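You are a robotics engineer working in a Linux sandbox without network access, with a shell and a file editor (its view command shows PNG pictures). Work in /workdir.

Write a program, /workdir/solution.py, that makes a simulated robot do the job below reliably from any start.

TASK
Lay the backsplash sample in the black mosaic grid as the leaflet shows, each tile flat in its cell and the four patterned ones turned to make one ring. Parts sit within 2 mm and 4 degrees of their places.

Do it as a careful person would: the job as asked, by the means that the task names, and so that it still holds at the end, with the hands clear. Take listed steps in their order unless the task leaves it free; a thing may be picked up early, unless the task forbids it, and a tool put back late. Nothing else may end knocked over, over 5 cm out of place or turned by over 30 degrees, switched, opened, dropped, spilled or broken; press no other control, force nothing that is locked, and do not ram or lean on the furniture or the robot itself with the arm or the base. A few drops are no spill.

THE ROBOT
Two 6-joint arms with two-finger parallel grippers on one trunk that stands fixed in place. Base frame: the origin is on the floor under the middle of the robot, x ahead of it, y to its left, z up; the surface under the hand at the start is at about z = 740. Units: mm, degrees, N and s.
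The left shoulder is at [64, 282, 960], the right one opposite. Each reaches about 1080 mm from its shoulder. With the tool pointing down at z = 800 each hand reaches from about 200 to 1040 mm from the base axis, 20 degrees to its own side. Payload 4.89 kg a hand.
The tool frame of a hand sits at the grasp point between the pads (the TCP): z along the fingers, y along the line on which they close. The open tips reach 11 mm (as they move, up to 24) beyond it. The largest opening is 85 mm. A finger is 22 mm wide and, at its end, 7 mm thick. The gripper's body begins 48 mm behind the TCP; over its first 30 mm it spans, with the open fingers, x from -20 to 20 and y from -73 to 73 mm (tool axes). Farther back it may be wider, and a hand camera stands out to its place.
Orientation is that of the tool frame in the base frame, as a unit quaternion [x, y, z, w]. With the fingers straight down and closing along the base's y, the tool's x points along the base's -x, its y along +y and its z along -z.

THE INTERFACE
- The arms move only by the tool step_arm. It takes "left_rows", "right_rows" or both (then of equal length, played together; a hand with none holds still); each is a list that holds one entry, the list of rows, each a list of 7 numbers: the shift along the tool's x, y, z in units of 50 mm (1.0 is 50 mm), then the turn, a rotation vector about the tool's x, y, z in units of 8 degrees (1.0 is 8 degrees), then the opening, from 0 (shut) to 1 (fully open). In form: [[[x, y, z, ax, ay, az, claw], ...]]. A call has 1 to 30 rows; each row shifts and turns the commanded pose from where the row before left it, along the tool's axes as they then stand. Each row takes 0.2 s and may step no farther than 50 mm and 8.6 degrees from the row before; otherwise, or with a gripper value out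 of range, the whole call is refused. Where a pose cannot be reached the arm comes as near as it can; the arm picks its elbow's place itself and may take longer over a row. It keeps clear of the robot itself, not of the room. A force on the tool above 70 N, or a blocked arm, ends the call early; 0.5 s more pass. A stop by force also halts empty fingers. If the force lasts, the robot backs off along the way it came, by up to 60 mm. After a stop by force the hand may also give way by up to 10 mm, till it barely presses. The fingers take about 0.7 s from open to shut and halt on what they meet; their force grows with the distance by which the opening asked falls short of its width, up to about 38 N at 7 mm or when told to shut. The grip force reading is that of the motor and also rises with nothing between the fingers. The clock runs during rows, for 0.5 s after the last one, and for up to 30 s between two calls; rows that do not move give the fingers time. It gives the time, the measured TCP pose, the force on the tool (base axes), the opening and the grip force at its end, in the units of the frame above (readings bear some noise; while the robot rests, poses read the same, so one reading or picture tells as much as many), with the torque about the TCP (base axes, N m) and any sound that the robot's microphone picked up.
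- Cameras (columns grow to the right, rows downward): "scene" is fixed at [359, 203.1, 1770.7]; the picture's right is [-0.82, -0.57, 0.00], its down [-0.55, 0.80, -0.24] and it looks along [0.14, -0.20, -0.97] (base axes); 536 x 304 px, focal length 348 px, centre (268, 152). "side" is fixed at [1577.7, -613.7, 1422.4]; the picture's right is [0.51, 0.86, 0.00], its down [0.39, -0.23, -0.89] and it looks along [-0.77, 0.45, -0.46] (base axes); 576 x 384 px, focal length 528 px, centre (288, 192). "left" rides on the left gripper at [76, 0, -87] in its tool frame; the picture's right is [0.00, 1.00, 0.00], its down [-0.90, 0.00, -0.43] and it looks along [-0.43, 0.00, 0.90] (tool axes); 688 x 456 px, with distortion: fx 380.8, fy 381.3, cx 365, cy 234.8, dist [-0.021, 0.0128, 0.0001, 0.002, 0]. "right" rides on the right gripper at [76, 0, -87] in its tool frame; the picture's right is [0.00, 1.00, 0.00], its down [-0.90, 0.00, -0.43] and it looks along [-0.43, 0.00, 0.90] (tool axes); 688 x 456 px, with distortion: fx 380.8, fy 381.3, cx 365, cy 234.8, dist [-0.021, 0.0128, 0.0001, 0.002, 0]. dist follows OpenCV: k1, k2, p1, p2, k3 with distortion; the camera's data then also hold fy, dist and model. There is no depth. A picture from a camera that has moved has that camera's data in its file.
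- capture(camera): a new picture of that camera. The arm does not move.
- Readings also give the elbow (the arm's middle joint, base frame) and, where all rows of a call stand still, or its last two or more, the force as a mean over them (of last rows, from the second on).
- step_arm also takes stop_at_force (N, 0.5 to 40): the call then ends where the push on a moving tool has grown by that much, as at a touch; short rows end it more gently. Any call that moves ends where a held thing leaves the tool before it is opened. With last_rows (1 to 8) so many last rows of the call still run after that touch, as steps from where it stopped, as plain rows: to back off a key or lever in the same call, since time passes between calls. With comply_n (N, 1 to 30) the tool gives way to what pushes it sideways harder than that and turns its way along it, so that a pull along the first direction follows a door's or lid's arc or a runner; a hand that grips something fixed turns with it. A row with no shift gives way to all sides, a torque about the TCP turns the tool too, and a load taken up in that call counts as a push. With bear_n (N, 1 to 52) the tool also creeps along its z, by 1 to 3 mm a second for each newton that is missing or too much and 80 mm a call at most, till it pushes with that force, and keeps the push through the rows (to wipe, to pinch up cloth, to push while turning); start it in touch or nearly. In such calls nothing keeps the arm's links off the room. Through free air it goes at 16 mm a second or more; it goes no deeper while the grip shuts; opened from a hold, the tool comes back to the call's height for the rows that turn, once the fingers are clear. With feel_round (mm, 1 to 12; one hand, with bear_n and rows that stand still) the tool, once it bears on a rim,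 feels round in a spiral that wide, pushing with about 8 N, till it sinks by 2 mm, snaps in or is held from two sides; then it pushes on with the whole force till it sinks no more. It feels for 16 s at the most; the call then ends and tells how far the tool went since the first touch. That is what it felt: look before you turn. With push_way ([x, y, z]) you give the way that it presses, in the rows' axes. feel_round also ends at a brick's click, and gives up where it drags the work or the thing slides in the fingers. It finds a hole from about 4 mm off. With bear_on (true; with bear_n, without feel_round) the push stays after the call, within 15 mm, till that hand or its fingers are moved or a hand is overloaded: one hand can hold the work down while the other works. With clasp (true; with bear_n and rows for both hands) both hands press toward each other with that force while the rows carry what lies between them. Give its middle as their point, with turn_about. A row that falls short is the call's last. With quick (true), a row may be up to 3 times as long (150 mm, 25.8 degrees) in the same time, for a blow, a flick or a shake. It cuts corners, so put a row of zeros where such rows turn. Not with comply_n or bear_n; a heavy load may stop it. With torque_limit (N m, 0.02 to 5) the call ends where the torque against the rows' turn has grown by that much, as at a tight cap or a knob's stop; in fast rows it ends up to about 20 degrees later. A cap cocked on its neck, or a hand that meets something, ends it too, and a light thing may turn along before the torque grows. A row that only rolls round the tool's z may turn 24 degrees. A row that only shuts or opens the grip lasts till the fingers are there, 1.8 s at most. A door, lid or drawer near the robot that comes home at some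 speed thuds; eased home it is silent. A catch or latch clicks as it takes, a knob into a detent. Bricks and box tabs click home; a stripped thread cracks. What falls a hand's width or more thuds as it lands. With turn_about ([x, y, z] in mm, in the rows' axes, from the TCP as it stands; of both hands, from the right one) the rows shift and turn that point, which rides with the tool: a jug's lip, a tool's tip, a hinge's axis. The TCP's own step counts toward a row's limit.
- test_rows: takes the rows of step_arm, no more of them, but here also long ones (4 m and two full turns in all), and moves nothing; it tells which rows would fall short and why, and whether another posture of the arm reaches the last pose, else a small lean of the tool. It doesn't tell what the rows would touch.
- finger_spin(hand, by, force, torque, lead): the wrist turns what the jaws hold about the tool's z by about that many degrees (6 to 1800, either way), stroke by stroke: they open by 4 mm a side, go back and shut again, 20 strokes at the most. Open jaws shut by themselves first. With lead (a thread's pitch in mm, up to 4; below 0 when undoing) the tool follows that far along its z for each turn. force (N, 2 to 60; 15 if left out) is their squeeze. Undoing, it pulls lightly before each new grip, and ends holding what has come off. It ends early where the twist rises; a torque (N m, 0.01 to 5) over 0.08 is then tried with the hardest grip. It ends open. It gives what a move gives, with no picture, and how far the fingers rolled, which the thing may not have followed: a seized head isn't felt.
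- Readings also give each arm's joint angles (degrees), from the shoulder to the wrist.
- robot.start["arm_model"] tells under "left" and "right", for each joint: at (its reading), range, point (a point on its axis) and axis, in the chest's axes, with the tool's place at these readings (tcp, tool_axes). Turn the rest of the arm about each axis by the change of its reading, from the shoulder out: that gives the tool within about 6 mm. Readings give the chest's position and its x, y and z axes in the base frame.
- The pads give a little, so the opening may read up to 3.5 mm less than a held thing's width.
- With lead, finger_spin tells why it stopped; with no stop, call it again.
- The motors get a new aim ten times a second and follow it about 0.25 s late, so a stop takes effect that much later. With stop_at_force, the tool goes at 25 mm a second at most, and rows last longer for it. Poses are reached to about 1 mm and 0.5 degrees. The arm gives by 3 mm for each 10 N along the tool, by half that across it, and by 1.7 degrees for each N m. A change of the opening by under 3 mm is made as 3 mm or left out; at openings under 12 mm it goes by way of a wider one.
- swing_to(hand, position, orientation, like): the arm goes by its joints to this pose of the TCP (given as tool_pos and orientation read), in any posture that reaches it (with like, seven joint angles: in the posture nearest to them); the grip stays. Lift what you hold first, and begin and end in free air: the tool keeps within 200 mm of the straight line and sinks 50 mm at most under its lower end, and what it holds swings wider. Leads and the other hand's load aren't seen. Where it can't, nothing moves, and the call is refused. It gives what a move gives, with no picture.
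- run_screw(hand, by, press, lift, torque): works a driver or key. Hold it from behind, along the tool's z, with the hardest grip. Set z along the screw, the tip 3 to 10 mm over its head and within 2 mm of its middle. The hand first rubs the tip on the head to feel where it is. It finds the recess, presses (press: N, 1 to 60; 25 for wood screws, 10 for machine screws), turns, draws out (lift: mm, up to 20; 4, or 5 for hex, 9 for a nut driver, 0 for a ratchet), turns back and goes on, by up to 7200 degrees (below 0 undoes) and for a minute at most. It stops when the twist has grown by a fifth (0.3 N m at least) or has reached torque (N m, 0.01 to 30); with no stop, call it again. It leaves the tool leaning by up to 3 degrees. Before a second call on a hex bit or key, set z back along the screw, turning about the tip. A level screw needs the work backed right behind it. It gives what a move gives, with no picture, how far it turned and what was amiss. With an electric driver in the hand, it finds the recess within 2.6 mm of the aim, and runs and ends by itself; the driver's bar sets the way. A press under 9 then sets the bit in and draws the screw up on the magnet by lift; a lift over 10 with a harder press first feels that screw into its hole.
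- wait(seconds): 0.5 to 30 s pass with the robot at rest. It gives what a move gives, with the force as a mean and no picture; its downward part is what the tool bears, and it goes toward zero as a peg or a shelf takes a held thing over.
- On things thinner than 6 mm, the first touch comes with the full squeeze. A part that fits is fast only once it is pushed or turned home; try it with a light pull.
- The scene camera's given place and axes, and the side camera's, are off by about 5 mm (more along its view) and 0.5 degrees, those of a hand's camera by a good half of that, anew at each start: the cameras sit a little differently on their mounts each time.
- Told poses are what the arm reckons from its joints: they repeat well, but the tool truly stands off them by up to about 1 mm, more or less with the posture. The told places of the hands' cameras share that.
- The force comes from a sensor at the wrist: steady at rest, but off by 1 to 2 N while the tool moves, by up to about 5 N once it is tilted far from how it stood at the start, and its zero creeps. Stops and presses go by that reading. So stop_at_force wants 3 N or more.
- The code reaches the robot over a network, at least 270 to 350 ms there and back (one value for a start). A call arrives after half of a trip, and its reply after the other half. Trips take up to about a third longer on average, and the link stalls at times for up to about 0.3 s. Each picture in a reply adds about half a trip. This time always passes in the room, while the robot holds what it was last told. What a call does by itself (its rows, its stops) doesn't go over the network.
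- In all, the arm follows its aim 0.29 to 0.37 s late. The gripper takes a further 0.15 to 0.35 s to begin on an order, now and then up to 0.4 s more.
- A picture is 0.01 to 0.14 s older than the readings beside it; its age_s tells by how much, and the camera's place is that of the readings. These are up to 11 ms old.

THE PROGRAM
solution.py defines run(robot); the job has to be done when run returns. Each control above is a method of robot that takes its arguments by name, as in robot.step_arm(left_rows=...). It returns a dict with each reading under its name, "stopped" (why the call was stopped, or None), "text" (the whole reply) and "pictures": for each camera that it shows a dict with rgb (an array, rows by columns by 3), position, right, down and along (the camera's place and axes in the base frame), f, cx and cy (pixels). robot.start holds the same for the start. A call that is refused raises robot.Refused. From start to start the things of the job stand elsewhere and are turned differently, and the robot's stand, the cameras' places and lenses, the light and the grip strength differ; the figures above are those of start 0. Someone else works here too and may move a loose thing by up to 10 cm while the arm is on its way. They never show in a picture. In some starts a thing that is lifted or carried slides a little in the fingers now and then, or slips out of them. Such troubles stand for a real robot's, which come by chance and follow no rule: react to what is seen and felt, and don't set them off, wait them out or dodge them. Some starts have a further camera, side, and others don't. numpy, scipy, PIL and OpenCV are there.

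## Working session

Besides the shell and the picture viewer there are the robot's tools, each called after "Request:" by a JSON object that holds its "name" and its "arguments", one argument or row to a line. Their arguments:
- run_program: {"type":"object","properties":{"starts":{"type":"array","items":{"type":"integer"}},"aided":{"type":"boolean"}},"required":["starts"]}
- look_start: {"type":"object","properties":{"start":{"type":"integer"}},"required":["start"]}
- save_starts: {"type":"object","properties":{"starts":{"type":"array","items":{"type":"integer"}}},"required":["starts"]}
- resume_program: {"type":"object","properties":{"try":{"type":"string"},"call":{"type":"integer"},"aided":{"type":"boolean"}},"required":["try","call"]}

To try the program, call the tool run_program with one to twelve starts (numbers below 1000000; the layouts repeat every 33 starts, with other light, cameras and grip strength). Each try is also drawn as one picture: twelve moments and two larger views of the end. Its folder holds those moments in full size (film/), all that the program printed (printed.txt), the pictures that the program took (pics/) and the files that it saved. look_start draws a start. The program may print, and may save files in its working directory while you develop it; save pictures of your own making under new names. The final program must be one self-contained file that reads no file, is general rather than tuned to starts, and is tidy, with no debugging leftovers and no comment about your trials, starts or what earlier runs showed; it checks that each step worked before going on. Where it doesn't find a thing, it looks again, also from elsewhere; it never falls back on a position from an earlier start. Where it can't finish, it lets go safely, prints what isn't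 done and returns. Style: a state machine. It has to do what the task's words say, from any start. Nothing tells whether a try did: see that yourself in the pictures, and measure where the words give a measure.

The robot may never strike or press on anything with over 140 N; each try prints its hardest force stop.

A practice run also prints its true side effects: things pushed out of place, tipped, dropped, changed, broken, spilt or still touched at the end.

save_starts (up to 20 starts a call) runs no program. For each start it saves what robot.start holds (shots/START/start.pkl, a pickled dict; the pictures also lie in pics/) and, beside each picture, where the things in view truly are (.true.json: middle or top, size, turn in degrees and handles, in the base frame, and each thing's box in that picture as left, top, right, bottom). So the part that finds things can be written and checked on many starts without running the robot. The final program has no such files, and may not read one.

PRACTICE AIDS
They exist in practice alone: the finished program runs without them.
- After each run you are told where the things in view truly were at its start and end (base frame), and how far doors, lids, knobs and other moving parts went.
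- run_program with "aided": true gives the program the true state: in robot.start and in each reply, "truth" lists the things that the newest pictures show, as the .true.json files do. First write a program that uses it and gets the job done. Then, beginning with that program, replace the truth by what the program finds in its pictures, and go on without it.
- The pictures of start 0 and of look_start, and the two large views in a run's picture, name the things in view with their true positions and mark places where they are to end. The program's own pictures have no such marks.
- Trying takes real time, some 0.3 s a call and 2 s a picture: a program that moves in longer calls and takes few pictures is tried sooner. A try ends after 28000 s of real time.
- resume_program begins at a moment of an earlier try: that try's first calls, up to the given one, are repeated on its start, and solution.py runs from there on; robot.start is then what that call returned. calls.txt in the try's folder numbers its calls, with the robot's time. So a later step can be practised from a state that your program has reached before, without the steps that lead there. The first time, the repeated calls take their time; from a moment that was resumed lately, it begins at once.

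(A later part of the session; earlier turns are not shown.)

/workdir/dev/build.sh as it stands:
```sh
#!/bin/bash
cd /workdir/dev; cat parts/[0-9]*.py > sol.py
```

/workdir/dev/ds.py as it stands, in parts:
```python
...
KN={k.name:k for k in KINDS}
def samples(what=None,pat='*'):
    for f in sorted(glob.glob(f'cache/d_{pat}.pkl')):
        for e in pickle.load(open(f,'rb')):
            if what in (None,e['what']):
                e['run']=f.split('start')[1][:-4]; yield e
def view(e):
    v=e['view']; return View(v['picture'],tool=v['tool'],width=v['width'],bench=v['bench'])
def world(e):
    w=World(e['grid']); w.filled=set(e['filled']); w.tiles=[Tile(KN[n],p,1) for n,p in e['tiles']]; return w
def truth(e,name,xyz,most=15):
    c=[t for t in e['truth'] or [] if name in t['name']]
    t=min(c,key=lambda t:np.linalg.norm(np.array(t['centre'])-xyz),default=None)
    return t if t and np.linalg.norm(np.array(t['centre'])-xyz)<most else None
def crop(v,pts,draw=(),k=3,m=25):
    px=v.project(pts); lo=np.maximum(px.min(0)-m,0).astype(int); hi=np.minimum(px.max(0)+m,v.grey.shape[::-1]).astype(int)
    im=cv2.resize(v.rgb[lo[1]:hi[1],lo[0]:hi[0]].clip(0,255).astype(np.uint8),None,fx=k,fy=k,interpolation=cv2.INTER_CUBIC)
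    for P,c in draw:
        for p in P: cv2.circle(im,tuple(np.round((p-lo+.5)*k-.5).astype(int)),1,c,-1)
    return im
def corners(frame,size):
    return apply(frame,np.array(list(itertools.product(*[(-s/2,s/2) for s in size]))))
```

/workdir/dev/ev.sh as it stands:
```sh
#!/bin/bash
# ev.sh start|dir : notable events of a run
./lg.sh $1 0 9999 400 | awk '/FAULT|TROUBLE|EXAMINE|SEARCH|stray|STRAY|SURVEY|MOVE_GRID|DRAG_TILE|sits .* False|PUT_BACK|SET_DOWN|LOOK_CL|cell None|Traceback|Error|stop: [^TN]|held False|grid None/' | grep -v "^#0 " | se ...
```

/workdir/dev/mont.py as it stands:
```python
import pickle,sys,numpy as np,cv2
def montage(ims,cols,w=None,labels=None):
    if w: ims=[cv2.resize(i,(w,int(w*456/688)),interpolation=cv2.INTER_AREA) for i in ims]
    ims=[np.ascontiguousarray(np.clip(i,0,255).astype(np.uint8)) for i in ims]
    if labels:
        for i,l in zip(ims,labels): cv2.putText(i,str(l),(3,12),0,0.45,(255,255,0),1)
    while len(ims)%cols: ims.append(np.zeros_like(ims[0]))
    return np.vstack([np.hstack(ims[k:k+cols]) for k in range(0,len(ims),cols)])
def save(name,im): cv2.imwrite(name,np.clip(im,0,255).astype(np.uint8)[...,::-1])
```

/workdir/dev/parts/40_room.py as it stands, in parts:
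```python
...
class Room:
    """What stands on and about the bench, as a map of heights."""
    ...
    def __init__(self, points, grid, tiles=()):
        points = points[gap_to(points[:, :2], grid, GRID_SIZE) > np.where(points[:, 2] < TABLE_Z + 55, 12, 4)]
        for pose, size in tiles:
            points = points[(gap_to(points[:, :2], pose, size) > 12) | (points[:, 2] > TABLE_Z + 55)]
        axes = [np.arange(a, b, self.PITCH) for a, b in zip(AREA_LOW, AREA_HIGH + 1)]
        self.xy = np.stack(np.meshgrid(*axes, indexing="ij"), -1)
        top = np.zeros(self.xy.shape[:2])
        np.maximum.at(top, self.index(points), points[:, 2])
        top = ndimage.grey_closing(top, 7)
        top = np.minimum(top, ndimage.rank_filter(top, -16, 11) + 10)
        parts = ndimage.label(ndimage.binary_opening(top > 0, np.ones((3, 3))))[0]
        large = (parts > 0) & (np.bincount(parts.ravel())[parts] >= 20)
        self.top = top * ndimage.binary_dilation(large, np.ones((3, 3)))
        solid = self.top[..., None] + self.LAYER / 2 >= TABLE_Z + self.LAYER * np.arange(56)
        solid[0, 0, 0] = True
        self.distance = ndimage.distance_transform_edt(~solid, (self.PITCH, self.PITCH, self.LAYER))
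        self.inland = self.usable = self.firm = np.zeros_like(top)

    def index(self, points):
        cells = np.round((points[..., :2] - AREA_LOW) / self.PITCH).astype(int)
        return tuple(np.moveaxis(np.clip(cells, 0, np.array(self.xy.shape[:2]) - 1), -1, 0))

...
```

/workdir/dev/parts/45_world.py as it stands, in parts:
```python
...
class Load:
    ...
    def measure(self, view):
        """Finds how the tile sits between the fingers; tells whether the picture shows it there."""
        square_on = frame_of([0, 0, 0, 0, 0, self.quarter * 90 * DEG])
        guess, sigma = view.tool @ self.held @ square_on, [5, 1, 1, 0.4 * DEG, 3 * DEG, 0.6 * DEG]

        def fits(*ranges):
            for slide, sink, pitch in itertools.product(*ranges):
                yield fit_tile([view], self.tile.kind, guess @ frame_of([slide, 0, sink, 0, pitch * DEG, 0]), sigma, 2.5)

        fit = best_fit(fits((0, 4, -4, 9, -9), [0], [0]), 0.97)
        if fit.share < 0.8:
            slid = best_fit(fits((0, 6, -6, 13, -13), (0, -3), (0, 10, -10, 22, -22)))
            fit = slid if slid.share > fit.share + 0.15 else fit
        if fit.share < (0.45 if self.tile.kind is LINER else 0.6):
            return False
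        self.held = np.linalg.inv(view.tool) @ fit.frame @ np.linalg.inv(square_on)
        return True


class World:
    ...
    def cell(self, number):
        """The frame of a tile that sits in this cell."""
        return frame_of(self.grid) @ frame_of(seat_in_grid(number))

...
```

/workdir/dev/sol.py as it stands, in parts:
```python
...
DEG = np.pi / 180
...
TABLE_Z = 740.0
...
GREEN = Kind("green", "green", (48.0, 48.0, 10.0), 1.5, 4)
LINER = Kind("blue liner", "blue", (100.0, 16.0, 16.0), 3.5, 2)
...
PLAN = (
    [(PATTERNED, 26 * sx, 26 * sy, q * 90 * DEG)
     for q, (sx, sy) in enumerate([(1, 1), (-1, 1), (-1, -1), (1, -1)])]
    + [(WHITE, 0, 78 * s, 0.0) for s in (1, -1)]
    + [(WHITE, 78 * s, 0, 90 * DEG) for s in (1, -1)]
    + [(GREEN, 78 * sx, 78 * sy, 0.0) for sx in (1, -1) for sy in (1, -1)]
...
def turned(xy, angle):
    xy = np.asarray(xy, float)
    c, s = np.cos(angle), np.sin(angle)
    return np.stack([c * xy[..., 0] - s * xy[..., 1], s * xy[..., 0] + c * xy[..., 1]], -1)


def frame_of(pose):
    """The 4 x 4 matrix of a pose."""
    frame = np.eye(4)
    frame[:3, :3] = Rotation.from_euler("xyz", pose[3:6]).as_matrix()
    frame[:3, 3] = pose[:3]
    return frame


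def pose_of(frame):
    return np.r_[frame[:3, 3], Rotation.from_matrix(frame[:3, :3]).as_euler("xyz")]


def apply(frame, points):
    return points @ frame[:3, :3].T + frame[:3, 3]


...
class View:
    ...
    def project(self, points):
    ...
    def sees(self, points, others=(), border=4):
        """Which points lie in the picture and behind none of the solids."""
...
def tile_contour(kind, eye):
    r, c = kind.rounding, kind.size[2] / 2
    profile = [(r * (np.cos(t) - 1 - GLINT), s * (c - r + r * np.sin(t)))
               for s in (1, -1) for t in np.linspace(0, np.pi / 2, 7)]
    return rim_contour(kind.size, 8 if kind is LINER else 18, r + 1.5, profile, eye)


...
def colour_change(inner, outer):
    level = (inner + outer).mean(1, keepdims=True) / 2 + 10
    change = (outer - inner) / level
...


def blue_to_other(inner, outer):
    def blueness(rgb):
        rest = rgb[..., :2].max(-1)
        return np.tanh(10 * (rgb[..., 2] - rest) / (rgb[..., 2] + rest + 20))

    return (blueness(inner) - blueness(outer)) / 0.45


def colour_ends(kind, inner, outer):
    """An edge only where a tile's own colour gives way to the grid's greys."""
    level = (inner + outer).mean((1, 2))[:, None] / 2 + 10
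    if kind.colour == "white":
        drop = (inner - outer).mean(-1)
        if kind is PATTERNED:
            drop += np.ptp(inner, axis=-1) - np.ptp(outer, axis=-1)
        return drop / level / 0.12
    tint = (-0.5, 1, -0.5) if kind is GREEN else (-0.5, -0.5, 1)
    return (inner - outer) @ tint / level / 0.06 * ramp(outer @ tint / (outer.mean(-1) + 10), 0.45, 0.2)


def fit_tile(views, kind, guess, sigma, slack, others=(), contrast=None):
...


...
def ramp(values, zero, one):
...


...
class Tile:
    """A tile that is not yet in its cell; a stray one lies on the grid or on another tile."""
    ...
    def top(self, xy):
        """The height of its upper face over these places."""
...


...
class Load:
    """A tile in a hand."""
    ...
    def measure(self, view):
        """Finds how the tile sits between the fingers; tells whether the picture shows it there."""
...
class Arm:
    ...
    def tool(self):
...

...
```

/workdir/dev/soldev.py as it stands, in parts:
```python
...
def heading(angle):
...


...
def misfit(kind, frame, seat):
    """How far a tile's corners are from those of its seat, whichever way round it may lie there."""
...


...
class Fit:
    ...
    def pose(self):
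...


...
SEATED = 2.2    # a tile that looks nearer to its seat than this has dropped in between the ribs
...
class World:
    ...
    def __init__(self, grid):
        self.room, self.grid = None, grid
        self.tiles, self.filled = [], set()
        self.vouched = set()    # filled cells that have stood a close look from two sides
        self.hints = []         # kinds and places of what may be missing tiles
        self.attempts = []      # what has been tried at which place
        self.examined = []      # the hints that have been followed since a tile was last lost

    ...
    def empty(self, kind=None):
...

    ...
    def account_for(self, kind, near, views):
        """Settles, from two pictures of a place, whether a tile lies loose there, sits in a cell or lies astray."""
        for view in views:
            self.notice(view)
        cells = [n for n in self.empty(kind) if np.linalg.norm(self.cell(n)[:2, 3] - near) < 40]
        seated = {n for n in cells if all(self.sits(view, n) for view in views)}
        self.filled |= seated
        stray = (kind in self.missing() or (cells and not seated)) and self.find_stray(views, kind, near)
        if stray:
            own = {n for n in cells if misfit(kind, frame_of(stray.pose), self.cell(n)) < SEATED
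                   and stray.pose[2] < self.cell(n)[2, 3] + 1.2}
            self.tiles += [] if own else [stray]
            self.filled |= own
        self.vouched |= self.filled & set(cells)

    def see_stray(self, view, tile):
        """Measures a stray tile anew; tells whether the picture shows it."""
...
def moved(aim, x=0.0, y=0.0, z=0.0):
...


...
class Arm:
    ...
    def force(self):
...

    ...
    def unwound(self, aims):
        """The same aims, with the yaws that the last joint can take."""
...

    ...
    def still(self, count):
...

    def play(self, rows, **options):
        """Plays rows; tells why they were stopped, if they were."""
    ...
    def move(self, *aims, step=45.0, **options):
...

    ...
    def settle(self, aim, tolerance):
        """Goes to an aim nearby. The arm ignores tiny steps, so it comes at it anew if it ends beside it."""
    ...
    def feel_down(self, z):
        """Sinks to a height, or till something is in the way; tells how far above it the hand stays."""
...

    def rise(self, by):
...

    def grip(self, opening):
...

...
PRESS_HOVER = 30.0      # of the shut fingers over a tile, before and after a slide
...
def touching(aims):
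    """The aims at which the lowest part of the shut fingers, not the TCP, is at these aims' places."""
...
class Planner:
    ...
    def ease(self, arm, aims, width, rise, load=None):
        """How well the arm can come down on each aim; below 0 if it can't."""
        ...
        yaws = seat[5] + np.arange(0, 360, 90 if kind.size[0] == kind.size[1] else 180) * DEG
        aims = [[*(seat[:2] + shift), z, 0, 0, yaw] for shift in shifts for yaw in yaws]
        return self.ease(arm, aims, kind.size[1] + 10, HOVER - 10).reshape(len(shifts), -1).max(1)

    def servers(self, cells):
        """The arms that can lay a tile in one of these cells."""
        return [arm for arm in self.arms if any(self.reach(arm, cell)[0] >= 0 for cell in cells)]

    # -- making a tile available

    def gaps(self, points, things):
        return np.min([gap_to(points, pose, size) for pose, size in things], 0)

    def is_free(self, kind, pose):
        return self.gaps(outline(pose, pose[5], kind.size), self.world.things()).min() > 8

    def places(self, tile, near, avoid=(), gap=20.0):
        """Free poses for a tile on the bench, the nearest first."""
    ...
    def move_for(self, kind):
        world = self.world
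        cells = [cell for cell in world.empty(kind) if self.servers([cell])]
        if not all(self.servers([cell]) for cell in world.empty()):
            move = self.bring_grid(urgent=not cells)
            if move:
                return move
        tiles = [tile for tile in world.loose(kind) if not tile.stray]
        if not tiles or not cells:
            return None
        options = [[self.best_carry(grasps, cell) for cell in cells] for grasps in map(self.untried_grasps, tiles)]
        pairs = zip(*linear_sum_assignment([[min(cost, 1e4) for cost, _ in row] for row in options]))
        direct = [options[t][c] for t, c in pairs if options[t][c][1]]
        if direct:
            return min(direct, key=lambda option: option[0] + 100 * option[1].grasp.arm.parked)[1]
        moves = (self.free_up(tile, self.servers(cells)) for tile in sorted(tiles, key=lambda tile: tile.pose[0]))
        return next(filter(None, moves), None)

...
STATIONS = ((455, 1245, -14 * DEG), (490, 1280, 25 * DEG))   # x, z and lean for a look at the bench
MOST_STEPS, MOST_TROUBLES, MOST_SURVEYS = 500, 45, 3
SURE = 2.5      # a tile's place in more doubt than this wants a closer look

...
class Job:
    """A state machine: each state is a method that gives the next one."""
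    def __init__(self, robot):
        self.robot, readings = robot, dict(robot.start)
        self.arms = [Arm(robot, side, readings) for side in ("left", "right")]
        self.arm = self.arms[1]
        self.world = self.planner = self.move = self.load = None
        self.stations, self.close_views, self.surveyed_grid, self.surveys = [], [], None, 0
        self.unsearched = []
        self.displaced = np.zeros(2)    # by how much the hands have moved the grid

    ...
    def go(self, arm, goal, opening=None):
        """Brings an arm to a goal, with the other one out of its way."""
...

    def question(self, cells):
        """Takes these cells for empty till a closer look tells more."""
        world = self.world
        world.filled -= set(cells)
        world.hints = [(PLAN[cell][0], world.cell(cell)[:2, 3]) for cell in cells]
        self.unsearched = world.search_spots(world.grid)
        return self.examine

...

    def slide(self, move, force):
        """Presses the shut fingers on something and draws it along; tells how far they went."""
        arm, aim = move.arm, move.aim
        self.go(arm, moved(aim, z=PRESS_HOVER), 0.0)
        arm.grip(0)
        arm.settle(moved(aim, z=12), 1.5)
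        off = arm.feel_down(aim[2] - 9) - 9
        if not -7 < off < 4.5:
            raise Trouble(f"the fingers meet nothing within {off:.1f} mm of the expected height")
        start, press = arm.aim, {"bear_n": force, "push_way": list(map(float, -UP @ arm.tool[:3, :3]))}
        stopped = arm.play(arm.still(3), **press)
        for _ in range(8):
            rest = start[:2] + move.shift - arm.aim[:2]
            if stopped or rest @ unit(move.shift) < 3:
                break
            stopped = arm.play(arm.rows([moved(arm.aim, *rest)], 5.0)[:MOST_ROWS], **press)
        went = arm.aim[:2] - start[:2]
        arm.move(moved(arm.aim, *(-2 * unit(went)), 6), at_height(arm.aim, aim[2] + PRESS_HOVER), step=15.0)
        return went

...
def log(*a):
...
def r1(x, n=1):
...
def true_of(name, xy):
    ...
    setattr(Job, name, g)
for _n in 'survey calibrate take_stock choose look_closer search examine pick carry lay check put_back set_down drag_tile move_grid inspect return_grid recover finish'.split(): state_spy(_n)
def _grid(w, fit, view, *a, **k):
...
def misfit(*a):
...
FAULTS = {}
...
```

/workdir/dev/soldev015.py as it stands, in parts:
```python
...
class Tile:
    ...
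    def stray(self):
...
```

```bash
cd /workdir/dev; python3 - <<'E'
p='parts/40_room.py'; s=open(p).read()
a=s.index("        solid = self.top[..., None]"); b=s.index("        self.inland = self.usable")
new='''        heights = self.LAYER * np.arange(56, dtype=np.float32)
        free = (self.top + self.LAYER / 2 < TABLE_Z + heights[:, None, None]).astype(np.uint8)
        level = np.array([cv2.distanceTransform(layer, cv2.DIST_L2, cv2.DIST_MASK_PRECISE) for layer in free])
        level = np.minimum(level, 400) * self.PITCH
        self.distance = np.dstack([np.hypot(level[:k + 1], z - heights[:k + 1, None, None]).min(0)
                                   for k, z in enumerate(heights)])
'''
open(p,'w').write(s[:a]+new+s[b:])
E
./build.sh; cat > t19.py <<'E'
import pickle,numpy as np,time, sol, soldev017 as O
rng=np.random.default_rng(0); pts=np.c_[rng.uniform(900,1000,9000),rng.uniform(-200,200,9000),rng.uniform(770,1000,9000)]; g=np.array([600,0,750,0,0,0.])
t=time.time(); a=sol.Room(pts,g); t1=time.time(); b=O.Room(pts,g); print(t1-t,time.time()-t1,np.abs(np.minimum(a.distance,300)-np.minimum(b.distance,300))[60:].max(),a.distance.dtype)
print(sol.Room(pts[:0],g).distance.min())
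E
python3 t19.py; python3 t18.py sol 60 2>&1 | tail -1
cat > t20.py <<'E'
from ds import *
for e in samples('held'):
    if 'out' not in e: continue
    v=view(e); K=KN[e['kind']]; t=truth(e,K.name,(v.tool@e['held'])[:3,3],22)
    if not t: continue
    p=pose_of(v.tool@e['out']); d=p[:3]-t['centre']; tilt=np.arccos(abs((v.tool@e['out'])[2,2]))/DEG
    if np.abs(d).max()>2.5 or abs(tilt-t['tilt'])>3 or t['tilt']>3: print(e['run'],e['call'],K.name,'err',d.round(1),'fit tilt',round(tilt),'true',t['tilt'],'moved',np.round(e['out'][:3,3]-e['held'][:3,3],1))
E
python3 t20.py
```

```text
0.6237914562225342 0.4422295093536377 3.757760333655824e-05 float32
2000.0
{'stereo_points': (98, 42), 'find_grid': (63, 44), 'trusted_points': (43, 87), '__init__': (50, 81), 'hidden': (4, 89), 'viewpoints': (0, 76), 'fit_grid': (7, 80), 'chart': (28, 80), 'spot_tiles': (61, 88), 'bench_sides': (6, 89), 'search_spots': (24, 81), 'better_places': (1, 43)} peak MB 334
2 182 blue liner err [-1.4  0.6 -3.2] fit tilt 2 true 1 moved [ 0.2 -0.7  3. ]
2 322 blue liner err [ 3.5 -3.3 -2.3] fit tilt 0 true 0 moved [-1.5  0.6  2.3]
21 490 blue liner err [ 6.7  0.9 -0.5] fit tilt 6 true 0 moved [9.7 1.  0.2]
21 493 blue liner err [ 5.7  0.2 -0. ] fit tilt 0 true 6 moved [-1.5  0.2  0.3]
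21 499 blue liner err [ 0.4  0.5 -1. ] fit tilt 1 true 5 moved [-6.  -0.1  0.4]
21 505 blue liner err [-0.  -0.1 -1.9] fit tilt 1 true 4 moved [-0.1 -0.   0.8]
28 352 blue liner err [-1.5  1.  -2.6] fit tilt 2 true 0 moved [0.6 0.3 1.8]
3 334 blue liner err [ 0.4 -1.8 -2.6] fit tilt 1 true 1 moved [ 1.  -0.3  2.2]
3 389 blue liner err [ 0.3  3.9 -0.5] fit tilt 2 true 1 moved [ 5.2  0.6 -0.2]
30 297 blue liner err [-1.3  2.4 -3. ] fit tilt 0 true 0 moved [0.2 0.3 2.5]
30 317 blue liner err [ 0.5 -0.9 -2.6] fit tilt 1 true 0 moved [0.5 0.7 2.6]
4 330 blue liner err [-0.7 -2.7 -0.4] fit tilt 3 true 1 moved [-0.1 -0.1  0.2]
6 374 blue liner err [ 1.9  4.6 -2. ] fit tilt 2 true 0 moved [-3.8 -0.4  1.8]
6 209 patterned err [ 0.5  0.3 -0.6] fit tilt 6 true 6 moved [ 0.2 -0.1 -1.1]
6 611 blue liner err [ 0.4  0.2 -1.1] fit tilt 0 true 90 moved [1.1 0.4 0. ]
9 59 blue liner err [ 1.2  0.5 -0.2] fit tilt 8 true 0 moved [0.4 0.3 0.2]
71 295 green err [-3.1 -2.3  4.6] fit tilt 8 true 4 moved [3.5 0.  0.7]
80 392 blue liner err [ 2.   1.9 -0.2] fit tilt 10 true 1 moved [-1.6  0.1 -0.2]
80 398 blue liner err [ 1.2  1.2 -0.4] fit tilt 0 true 9 moved [ 0.   0.3 -0. ]
80 405 blue liner err [ 1.9  1.3 -0.7] fit tilt 0 true 8 moved [-0.1 -0.3 -0. ]
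81 325 long white err [ 0.7  1.7 -2.7] fit tilt 0 true 0 moved [-0.8  0.3  2.3]
86 212 long white err [-5.7 -7.6 -0.7] fit tilt 0 true 10 moved [ 8.6 -1.1  1.5]
86 215 long white err [-5.9 -7.7 -1.6] fit tilt 0 true 10 moved [0. 0. 0.]
86 218 long white err [-5.9 -7.6 -1.6] fit tilt 0 true 10 moved [0. 0. 0.]
86 221 long white err [-5.9 -7.6 -1.3] fit tilt 0 true 10 moved [0. 0. 0.]
```

```bash
cd /workdir/dev; cat > t21.py <<'E'
from ds import *
ims=[];labs=[]
for e in samples('held','01[67]*'):
    if (e['run'],e['call']) not in (('9',59),('80',392),('71',295)): continue
    v=view(e); K=KN[e['kind']]
    sq=frame_of([0,0,0,0,0,e['quarter']*90*DEG])
    for F in (v.tool@e['out'],v.tool@e['held']):
        f=fit_tile([v],K,F@sq,[5, 1, 1, 0.4 * DEG, 3 * DEG, 0.6 * DEG],2.5); G=f.frame; c=tile_contour(K,(v.eye-G[:3,3])@G[:3,:3]); P=apply(G,c[0]); P=P[v.sees(P)]
        im=crop(v,corners(v.tool@e['held'],np.add(K.size,[0,34*(K is LINER),0])),[(v.project(P),(255,0,0)),(f.edges[0].found,(0,255,0))],k=2,m=14)
        ims.append(cv2.resize(im,(330,560))); labs.append(f"{e['run']} s{f.share:.2f} {np.round(pose_of(np.linalg.inv(v.tool@e['held']@sq)@G)/[1,1,1,DEG,DEG,DEG])[[0,2,4]]}")
save('o.png',montage(ims[:4],4,None,labs)); print(labs)
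E
python3 t21.py
```

```text
['9 s0.92 [-1.  0. -8.]', '9 s0.64 [-1. -0. -1.]', '71 s0.83 [-4. -1.  8.]', '71 s0.45 [2. 0. 1.]', '80 s0.81 [ 2.  0. -9.]', '80 s0.58 [0. 0. 1.]']
```

View /workdir/dev/o.png

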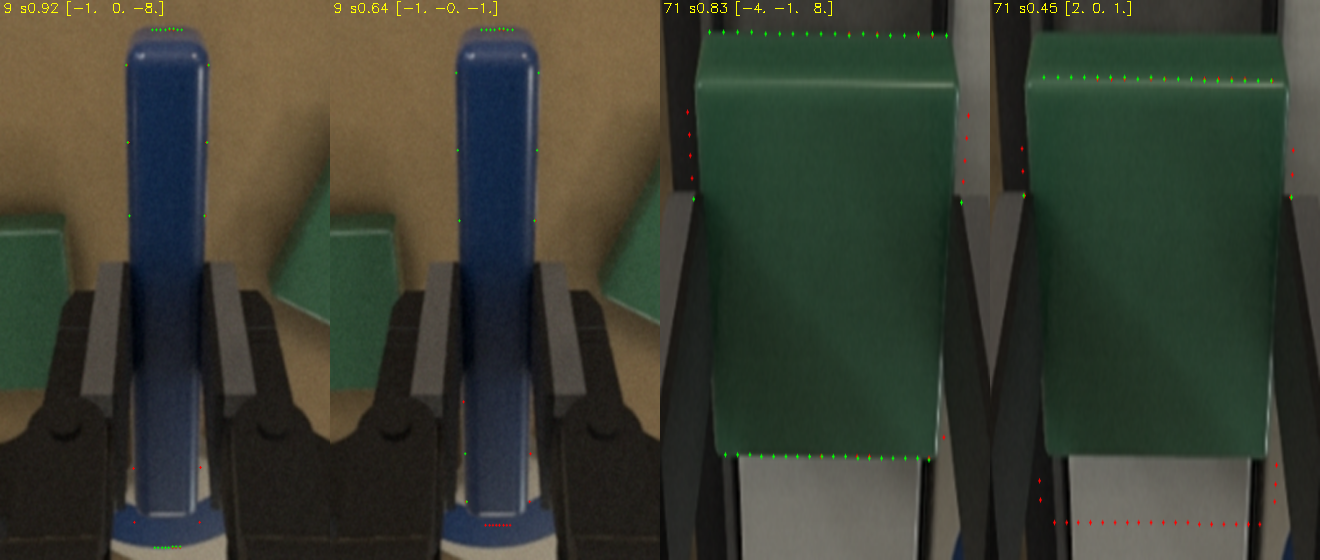

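```bash
cd /workdir/dev; cat > t22.py <<'E'
from ds import *
import sys
H=[]
for e in samples('held'):
    if e['kind']!=LINER.name: continue
    v=view(e); t=truth(e,'liner',(v.tool@e['held'])[:3,3],20)
    if t and t['tilt']<45: H.append((e,v,t))
print(len(H))
def blueness(rgb):
    rest = rgb[..., :2].max(-1)
    return np.tanh(10 * (rgb[..., 2] - rest) / (rgb[..., 2] + rest + 20))
b0=blue_to_other
def mk(cap,lo,fall):
    def c(i,o):
        weak=cap*np.tanh(colour_change(i,o)/3)*ramp(blueness(i),lo-.2,lo)*ramp(blueness(i)-blueness(o),fall-.1,fall)
        return np.maximum(b0(i,o),weak)
    return c
def mk2(th):
    def c(i,o):
        return (blueness(i)-blueness(o))/th
    return c
def mk3(th,k):
    def c(i,o):
        def bl(rgb): return np.tanh(k*(rgb[...,2]-rgb[...,0])/(rgb[...,2]+rgb[...,0]+20))
        return (bl(i)-bl(o))/th
    return c
V={'now':b0,'w1.6/0/.1':mk(1.6,0,.1),'w1.6/-.2/0':mk(1.6,-.2,0),'w1.6/.1/.2':mk(1.6,.1,.2),'th.3':mk2(.3),'th.2':mk2(.2),'br.3':mk3(.3,10)}
for n in list(V)[int(sys.argv[1])::2]:
    S.blue_to_other=V[n]; A=[]
    for e,v,t in H:
        # start from a flat guess as after a pick
        l=Load(Tile(LINER,np.zeros(6),1),e['quarter'],e['held'].copy()); sh=[]
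        _f=S.best_fit
        def bf(*a):
            f=_f(*a); sh.append(f.share); return f
        S.best_fit=bf; ok=l.measure(v); S.best_fit=_f
        F=v.tool@l.held; p=pose_of(F); d=turned(p[:2]-t['centre'][:2],-t['yaw']*DEG); A.append([sh[0],d[0],d[1],p[2]-t['centre'][2],np.arccos(abs(F[2,2]))/DEG-t['tilt'],ok,len(sh)>1])
    C=np.array(A)
    print(n,'ok',C[:,5].sum(),'2nd',C[:,6].sum(),'share',np.percentile(C[:,0],[0,10,25]).round(2),*[f'{m} {np.percentile(abs(C[:,k]),[50,90,97,100]).round(1)}' for k,m in ((1,'along'),(3,'z'),(4,'tilt'))],[(H[i][0]['run'],H[i][0]['call']) for i in np.flatnonzero((abs(C[:,4])>3)|(abs(C[:,1])>2.2))])
E
python3 t22.py 0 & python3 t22.py 1 > /tmp/b.txt; wait; cat /tmp/b.txt
```

```text
74
now ok 74.0 2nd 17.0 share [0.54 0.65 0.88] along [0.7 1.3 1.6 2. ] z [0.3 0.9 1.5 3.8] tilt [0.6 1.6 8.  8.9] [('21', 493), ('9', 59), ('80', 392), ('80', 398), ('80', 405)]
w1.6/-.2/0 ok 74.0 2nd 7.0 share [0.58 0.82 0.92] along [0.8 1.7 2.5 4.8] z [0.4 1.  1.7 3.8] tilt [0.7 2.8 4.5 8.7] [('21', 493), ('30', 317), ('4', 330), ('9', 382), ('9', 443), ('80', 398), ('80', 405), ('81', 416)]
th.3 ok 74.0 2nd 16.0 share [0.54 0.67 0.88] along [0.6 1.3 1.6 2. ] z [0.3 0.9 1.5 3.8] tilt [0.6 1.6 7.  8.9] [('21', 493), ('80', 392), ('80', 398), ('80', 405)]
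br.3 ok 74.0 2nd 16.0 share [0.54 0.64 0.88] along [0.7 1.4 1.6 2. ] z [0.4 1.  1.7 3.9] tilt [0.5 1.7 4.4 8.6] [('21', 493), ('9', 59), ('80', 392), ('80', 398)]
74
w1.6/0/.1 ok 74.0 2nd 7.0 share [0.58 0.82 0.92] along [0.7 1.5 1.9 2.6] z [0.4 0.9 1.5 3.8] tilt [0.6 2.2 4.4 8.7] [('21', 493), ('4', 330), ('9', 382), ('80', 398), ('80', 405)]
w1.6/.1/.2 ok 74.0 2nd 15.0 share [0.58 0.67 0.88] along [0.7 1.4 1.6 1.9] z [0.3 1.  2.2 3.8] tilt [0.6 2.  4.3 8.7] [('21', 493), ('80', 398), ('80', 405)]
th.2 ok 74.0 2nd 15.0 share [0.58 0.67 0.88] along [0.7 1.4 1.6 2. ] z [0.3 0.9 1.5 3.8] tilt [0.6 1.6 7.1 8.6] [('21', 493), ('80', 392), ('80', 398), ('80', 405)]
```

```bash
cd /workdir/dev; python3 - <<'E'
p='parts/20_view.py'; s=open(p).read()
a=s.index("def blue_to_other"); b=s.index("def colour_ends")
new='''def blueness(rgb):
    rest = rgb[..., :2].max(-1)
    return np.tanh(10 * (rgb[..., 2] - rest) / (rgb[..., 2] + rest + 20))


def blue_to_other(inner, outer):
    """An edge where blue ends or, as at the pale far end of a liner, fades in a sharp step."""
    drop = blueness(inner) - blueness(outer)
    step = 1.6 * np.tanh(colour_change(inner, outer) / 3) * ramp(blueness(inner), -0.1, 0.1) * ramp(drop, 0.1, 0.2)
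    return np.maximum(drop / 0.45, step)


'''
open(p,'w').write(s[:a]+new+s[b:])
p='parts/45_world.py'; s=open(p).read()
s=s.replace("(0, -3), (0, 10, -10, 22, -22)","(0, -2.5, -5), (0, 10, -10, 22, -22)"); open(p,'w').write(s)
E
./build.sh; cat > t23.py <<'E'
from ds import *
for e in samples('held','017*71'):
    if e['call']!=295: continue
    v=view(e); l=Load(Tile(GREEN,np.zeros(6),1),e['quarter'],e['held'].copy()); l.measure(v); t=truth(e,'green',(v.tool@e['held'])[:3,3],20); F=v.tool@l.held
    print(F[:3,3]-t['centre'],np.arccos(F[2,2])/DEG,t['tilt'])
from collections import Counter
C=Counter()
for e in samples('sits'):
    if e['out'] is None: continue
    K=PLAN[e['cell']][0]; w=world(e); c=w.cell(e['cell']); t=truth(e,K.name,c[:3,3],20)
    good=None if t is None else bool(abs(t['centre'][2]-(763 if K is LINER else 760))<0.6 and min(t['tilt']%90,-t['tilt']%90)<1.5)
    by='check' if e['by'].startswith('check') else 'inspect' if 'inspect' in e['by'] else 'examine'
    C[(K.name[:5],by,good,e['out'])]+=1
for k in sorted(C,key=str): print(k,C[k])
E
python3 t23.py
```

```text
[-3.06017374 -2.25969549  4.58687842] 8.095833753928531 4
('blue ', 'check', False, False) 1
('blue ', 'check', None, False) 2
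('blue ', 'check', None, True) 12
('blue ', 'check', True, True) 38
('blue ', 'examine', False, True) 2
('blue ', 'examine', None, False) 3
('blue ', 'examine', None, True) 4
('blue ', 'examine', True, False) 1
('blue ', 'examine', True, True) 16
('blue ', 'inspect', None, False) 1
('blue ', 'inspect', None, True) 36
('blue ', 'inspect', True, False) 9
('blue ', 'inspect', True, True) 80
('green', 'check', False, False) 5
('green', 'check', False, True) 1
('green', 'check', True, True) 46
('green', 'examine', False, False) 5
('green', 'examine', True, True) 14
('green', 'inspect', True, False) 2
('green', 'inspect', True, True) 129
('long ', 'check', False, False) 4
('long ', 'check', True, True) 48
('long ', 'examine', False, False) 4
('long ', 'examine', True, True) 14
('long ', 'inspect', True, False) 3
('long ', 'inspect', True, True) 145
('patte', 'check', False, False) 1
('patte', 'check', True, True) 51
('patte', 'examine', False, False) 2
('patte', 'examine', None, False) 2
('patte', 'examine', True, True) 2
('patte', 'inspect', True, True) 166Traceback (most recent call last):
  File "<stdin>", line 2, in <module>
ValueError: substring not found
```

```bash
cd /workdir/dev; f=$(grep -l "def blue_to_other" parts/*); python3 - $f <<'E'
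import sys
p=sys.argv[1]; s=open(p).read()
a=s.index("def blue_to_other"); b=s.index("def colour_ends")
new='''def blueness(rgb):
    rest = rgb[..., :2].max(-1)
    return np.tanh(10 * (rgb[..., 2] - rest) / (rgb[..., 2] + rest + 20))


def blue_to_other(inner, outer):
    """An edge where blue ends or, as at the pale far end of a liner, fades in a sharp step."""
    drop = blueness(inner) - blueness(outer)
    step = 1.6 * np.tanh(colour_change(inner, outer) / 3) * ramp(blueness(inner), -0.1, 0.1) * ramp(drop, 0.1, 0.2)
    return np.maximum(drop / 0.45, step)


'''
open(p,'w').write(s[:a]+new+s[b:])
p='parts/45_world.py'; s=open(p).read()
s=s.replace("(0, -3), (0, 10, -10, 22, -22)","(0, -2.5, -5), (0, 10, -10, 22, -22)"); open(p,'w').write(s)
E
./build.sh; cat > t23.py <<'E'
from ds import *
for e in samples('held','017*71'):
    if e['call']!=295: continue
    v=view(e); l=Load(Tile(GREEN,np.zeros(6),1),e['quarter'],e['held'].copy()); l.measure(v); t=truth(e,'green',(v.tool@e['held'])[:3,3],20); F=v.tool@l.held
    print(F[:3,3]-t['centre'],np.arccos(F[2,2])/DEG,t['tilt'])
ims=[];labs=[]
for e in samples('sits'):
    K=PLAN[e['cell']][0]; w=world(e); c=w.cell(e['cell']); t=truth(e,K.name,c[:3,3],20)
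    good=None if t is None else bool(abs(t['centre'][2]-(763 if K is LINER else 760))<0.6 and min(t['tilt']%90,-t['tilt']%90)<1.5)
    if (good is False and e['out']) or (K is LINER and e['out'] is False and 'inspect' not in e['by']):
        v=view(e); print(e['run'],e['call'],e['cell'],e['by'],e['out'],t and (np.round(t['centre']-c[:3,3],1),t['tilt']))
        cc=tile_contour(K,(v.eye-c[:3,3])@c[:3,:3]); P=apply(c,cc[0])
        im=crop(v,corners(c,np.add(K.size,10)),[(v.project(P),(255,0,0))],k=3,m=10); s=360/max(im.shape[:2]); im=cv2.resize(im,None,fx=s,fy=s,interpolation=cv2.INTER_AREA)
        ims.append(np.pad(im,((0,361-im.shape[0]),(0,361-im.shape[1]),(0,0)))); labs.append(f"{e['run']} {e['call']} c{e['cell']} {e['out']} true {good}")
save('o.png',montage(ims,4,None,labs))
E
python3 t23.py
```

```text
[-3.06017374 -2.25969549  4.58687842] 8.095833753928531 4
6 684 13 checkg False None
6 690 13 <genexpr>account_for False None
71 447 13 checkg False (array([-1.7, -1.6,  2. ]), 64)
71 453 13 <genexpr>account_for True (array([-1.9, -1.9,  2. ]), 64)
71 453 13 <genexpr>account_for True (array([-1.9, -1.9,  2. ]), 64)
71 508 15 <genexpr>account_for False None
77 257 9 checkg True (array([ 0.3, -1.8,  3. ]), 6)
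81 519 15 <genexpr>account_for False None
85 357 14 checkg False None
85 375 13 <genexpr>account_for False (array([-0.6, -0.3,  0. ]), 0)
```

View /workdir/dev/o.png

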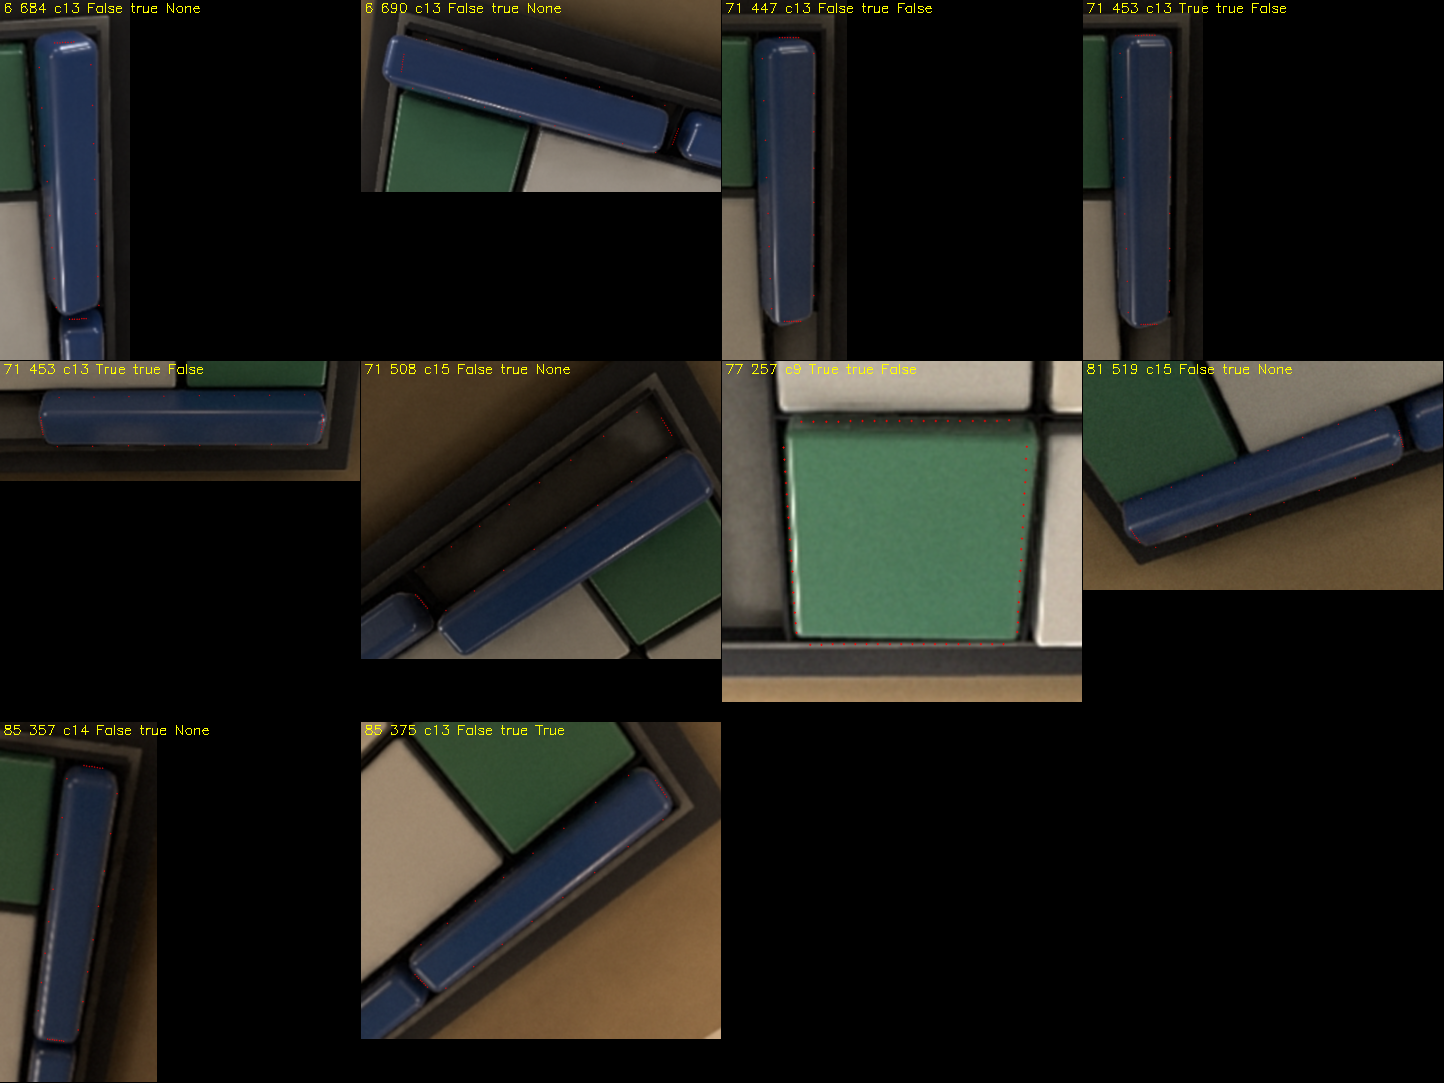

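```bash
cd /workdir/dev; python3 - <<'E'
def sub(p,a,b):
    s=open(p).read(); assert s.count(a)==1,(p,a,s.count(a)); open(p,'w').write(s.replace(a,b))
W='parts/45_world.py'; P='parts/60_plan.py'; J='parts/70_job.py'
sub(W,'''        self.vouched = set()    # filled cells that have stood a close look from two sides
''','''        self.vouched = set()    # filled cells that have stood a close look from two sides
        self.felt = set()       # filled cells on whose tile a fingertip has been put
        self.proud = set()      # cells whose tile stood proud under the fingertip
''')
sub(W,'''        cells = [n for n in self.empty(kind) if np.linalg.norm(self.cell(n)[:2, 3] - near) < 40]
''','''        cells = [n for n in self.empty(kind) if np.linalg.norm(self.cell(n)[:2, 3] - near) < 40 and n not in self.proud]
''')
sub(W,'''            own = {n for n in cells if misfit(kind, frame_of(stray.pose), self.cell(n)) < SEATED
                   and stray.pose[2] < self.cell(n)[2, 3] + 1.2}
''','''            own = {n for n in cells if misfit(kind, frame_of(stray.pose), self.cell(n)) < SEATED}
''')
sub(W,'''        self.vouched |= self.filled & set(cells)
''','''        self.vouched |= self.filled & set(cells)
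        self.proud = set()
''')
sub(P,'''    # -- making a tile available
''','''    def tap(self, cell):
        """An arm and an aim that put the shut fingers on a laid tile, near its middle; None if there are none."""
        kind, seat = PLAN[cell][0], pose_of(self.world.cell(cell))
        along, turn = np.array(list(itertools.product((0, 0.2, -0.2), np.arange(4) * 90 * DEG))).T
        aims = np.tile(moved(seat, z=kind.size[2] / 2), (len(turn), 1))
        aims[:, :2] += np.outer(along * kind.size[0], heading(seat[5]))
        aims[:, 5] += turn
        options = [(10 * arm.parked + 30 * abs(off) + abs(aim[5] - arm.aim[5]), (arm, aim)) for arm in self.arms
                   for off, aim in zip(along, arm.unwound(touching(aims)))
                   if self.ease(arm, [aim], 0, PRESS_HOVER)[0] >= -6]
        return min(options, key=lambda option: option[0], default=(0, None))[1]

    # -- making a tile available
''')
sub(J,'''        world = self.world
        if not world.empty():
            return self.inspect
''','''        world = self.world
        if world.filled - world.felt:
            return self.feel_seat
        if not world.empty():
            return self.inspect
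''')
sub(J,'''    def question(self, cells):
        """Takes these cells for empty till a closer look tells more."""
        world = self.world
        world.filled -= set(cells)
''','''    def feel_seat(self):
        """Puts a fingertip on a laid tile, which stands proud if it rides on a rib."""
        world = self.world
        cell = min(world.filled - world.felt)
        world.felt.add(cell)
        self.taps[cell] += 1
        tap = self.taps[cell] <= MOST_TAPS and self.planner.tap(cell)
        if not tap:
            return self.choose
        height = self.touch(*tap)
        self.arm.rise(PRESS_HOVER)
        if abs(height - FLUSH) < PROUD:
            return self.choose
        world.proud = {cell}
        return self.question([cell])

    def question(self, cells):
        """Takes these cells for empty till a closer look tells more."""
        world = self.world
        world.filled -= set(cells)
        world.felt -= set(cells)
''')
sub(J,'''    def slide(self, move, force):
        """Presses the shut fingers on something and draws it along; tells how far they went."""
        arm, aim = move.arm, move.aim
        self.go(arm, moved(aim, z=PRESS_HOVER), 0.0)
        arm.grip(0)
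        arm.settle(moved(aim, z=12), 1.5)
        off = arm.feel_down(aim[2] - 9) - 9
''','''    def touch(self, arm, aim):
        """Brings the shut fingers down on something; tells how far above the aim they meet it."""
        self.go(arm, moved(aim, z=PRESS_HOVER), 0.0)
        arm.grip(0)
        arm.settle(moved(aim, z=12), 1.5)
        return arm.feel_down(aim[2] - 9) - 9

    def slide(self, move, force):
        """Presses the shut fingers on something and draws it along; tells how far they went."""
        arm, aim = move.arm, move.aim
        off = self.touch(arm, aim)
''')
sub(J,'''        self.unsearched = []
''','''        self.unsearched, self.taps = [], [0] * len(PLAN)
''')
sub(J,"MOST_STEPS, MOST_TROUBLES, MOST_SURVEYS = 500, 45, 3\n","MOST_STEPS, MOST_TROUBLES, MOST_SURVEYS, MOST_TAPS = 600, 45, 3, 4\nFLUSH, PROUD = 0.9, 1.7\n")
s=open('wrap.py').read()
s=s.replace("lay check put_back","lay check feel_seat put_back")
s=s.replace("T0 = 0\n",'''_touch = Job.touch
def touch(self, arm, aim):
    out = _touch(self, arm, aim)
    if __import__('sys')._getframe(1).f_code.co_name == 'feel_seat':
        w = self.world; cell = min(range(16), key=lambda n: np.linalg.norm(w.cell(n)[:2, 3] - aim[:2])); c = w.cell(cell)[:3, 3]; t = true_of(PLAN[cell][0].name, c); f0 = arm.force[2]; more = []
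        if FAULTS.get('bear'):
            arm.play(arm.still(5), bear_n=5.0); more += [arm.aim[2] - aim[2], arm.force[2]]
            arm.play(arm.still(5), bear_n=5.0); more += [arm.aim[2] - aim[2], arm.force[2]]
        log(f'   TAP {cell} {arm.side} h {out:.2f} F {f0:.1f} more', r1(more, 2), 'at', r1([*aim[:2], aim[5] / DEG], 0), 'lean', r1(arm.aim[3:5] / DEG), t and f"true off {r1(np.array(t['centre']) - c, 0)} tilt {t['tilt']}")
    return out
Job.touch = touch
T0 = 0
''',1)
open('wrap.py','w').write(s)
E
./mk.sh 'dict(miss=0.2,bear=1)'; cp soldev.py soldev018.py; ./ev.sh 77 140; ./lg.sh 77 244 260 150 | grep -v " pic "
```

```text
#101 t=208 PICK long white [864.6 -140.8 745.0 44.8] ('right' 0 0) -> cell None
#119 t=245 DRAG_TILE Drag ('patterned' [948.0 -35.4 745.0 -48.9] False) ('right' 0 0 26) [947.6 -35.6 776.1 23.9 10.3 23.4] shift [-53.6 -45
   #124 stop: stopped in row 6 (right hand): TOUCH [] [947.7 -36.0 776.5] F [-0.6] w 0.0
#202 t=389 DRAG_TILE Drag ('long white' [1009.6 -145.0 745.0 52.3] False) ('right' 0 0 26) [1009.1 -145.2 776.1 25.0 7.2 16.1] shift [-100.0
#205 t=396 DRAG_TILE Drag ('long white' [1007.8 -145.8 745.0 52.5] False) ('right' 0 0 26) [1007.3 -145.9 776.1 25.0 7.2 16.1] shift [-88.6 
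   #212 stop: stopped in row 6 (right hand): TOUCH [] [1007.3 -145.9 776.3] F [-1.8 0.2 1.1] w 0.0
  FAULT miss by [1.9 -4.4] 0
#364 t=671 DRAG_TILE Drag ('blue liner' [1078.2 -221.8 748.0 14.2] False) ('right' -41 -7 26) [1036.1 -239.4 780.4 25.5 5.0 101.0] shift [-1
#367 t=678 DRAG_TILE Drag ('blue liner' [1078.1 -221.5 748.0 14.5] False) ('right' -41 -7 26) [1036.1 -239.3 780.4 25.5 5.0 101.0] shift [-1
   #374 stop: stopped in row 6 (right hand): TOUCH [] [1036.3 -239.6 779.4] F [-0.5 -0.3 0.1] w 0.0
#245 t=476 CARRY 
   held True [1.5 0.7 -20.0 -0.0 0.0 0.1] err [0.7 -0.1 -0.7] 0.3
   grid [734.6 -12.4 749.9 -0.0 0.0 135.0] n 119 share 0.83 err [0.6 0.6 -0.1] 0.0
#248 t=480 LAY 
   settled #251 off [-0.1 -0.6 0.0 -0.2 -0.0 -0.1]
   feel -0.0 at [735.8 96.7 787.2 -0.3 -0.0 134.8] F [-0.1 -0.2 -1.0]
  FAULT miss by [1.9 -4.4] 0
#256 t=494 CHECK 
   grid [734.6 -12.5 750.3 -0.0 0.1 135.0] n 242 share 0.78 err [0.6 0.5 0.3] -0.0
   sits 9 True mis 1.6 true off [0.3 -1.8 3.0] -2 tilt 6
#257 t=494 PICK green [846.3 -257.9 745.0 55.0] ('right' 0 0) open 60.0 cost 0 -> cell 8
   notice 1 known [0 0 3 4] errs []
   regrasp [846.5 -258.6 764.2 55.1] open 60.0 cost 0 err [0.5 0.4 0.0] 0.1
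   settled #262 off [-0.1 0.2 -0.5 0.4 -0.0 -0.5]
   feel 0.5 at [846.7 -258.5 764.7 0.4 -0.0 54.7] F [-0.3 -0.4 -0.4]
```

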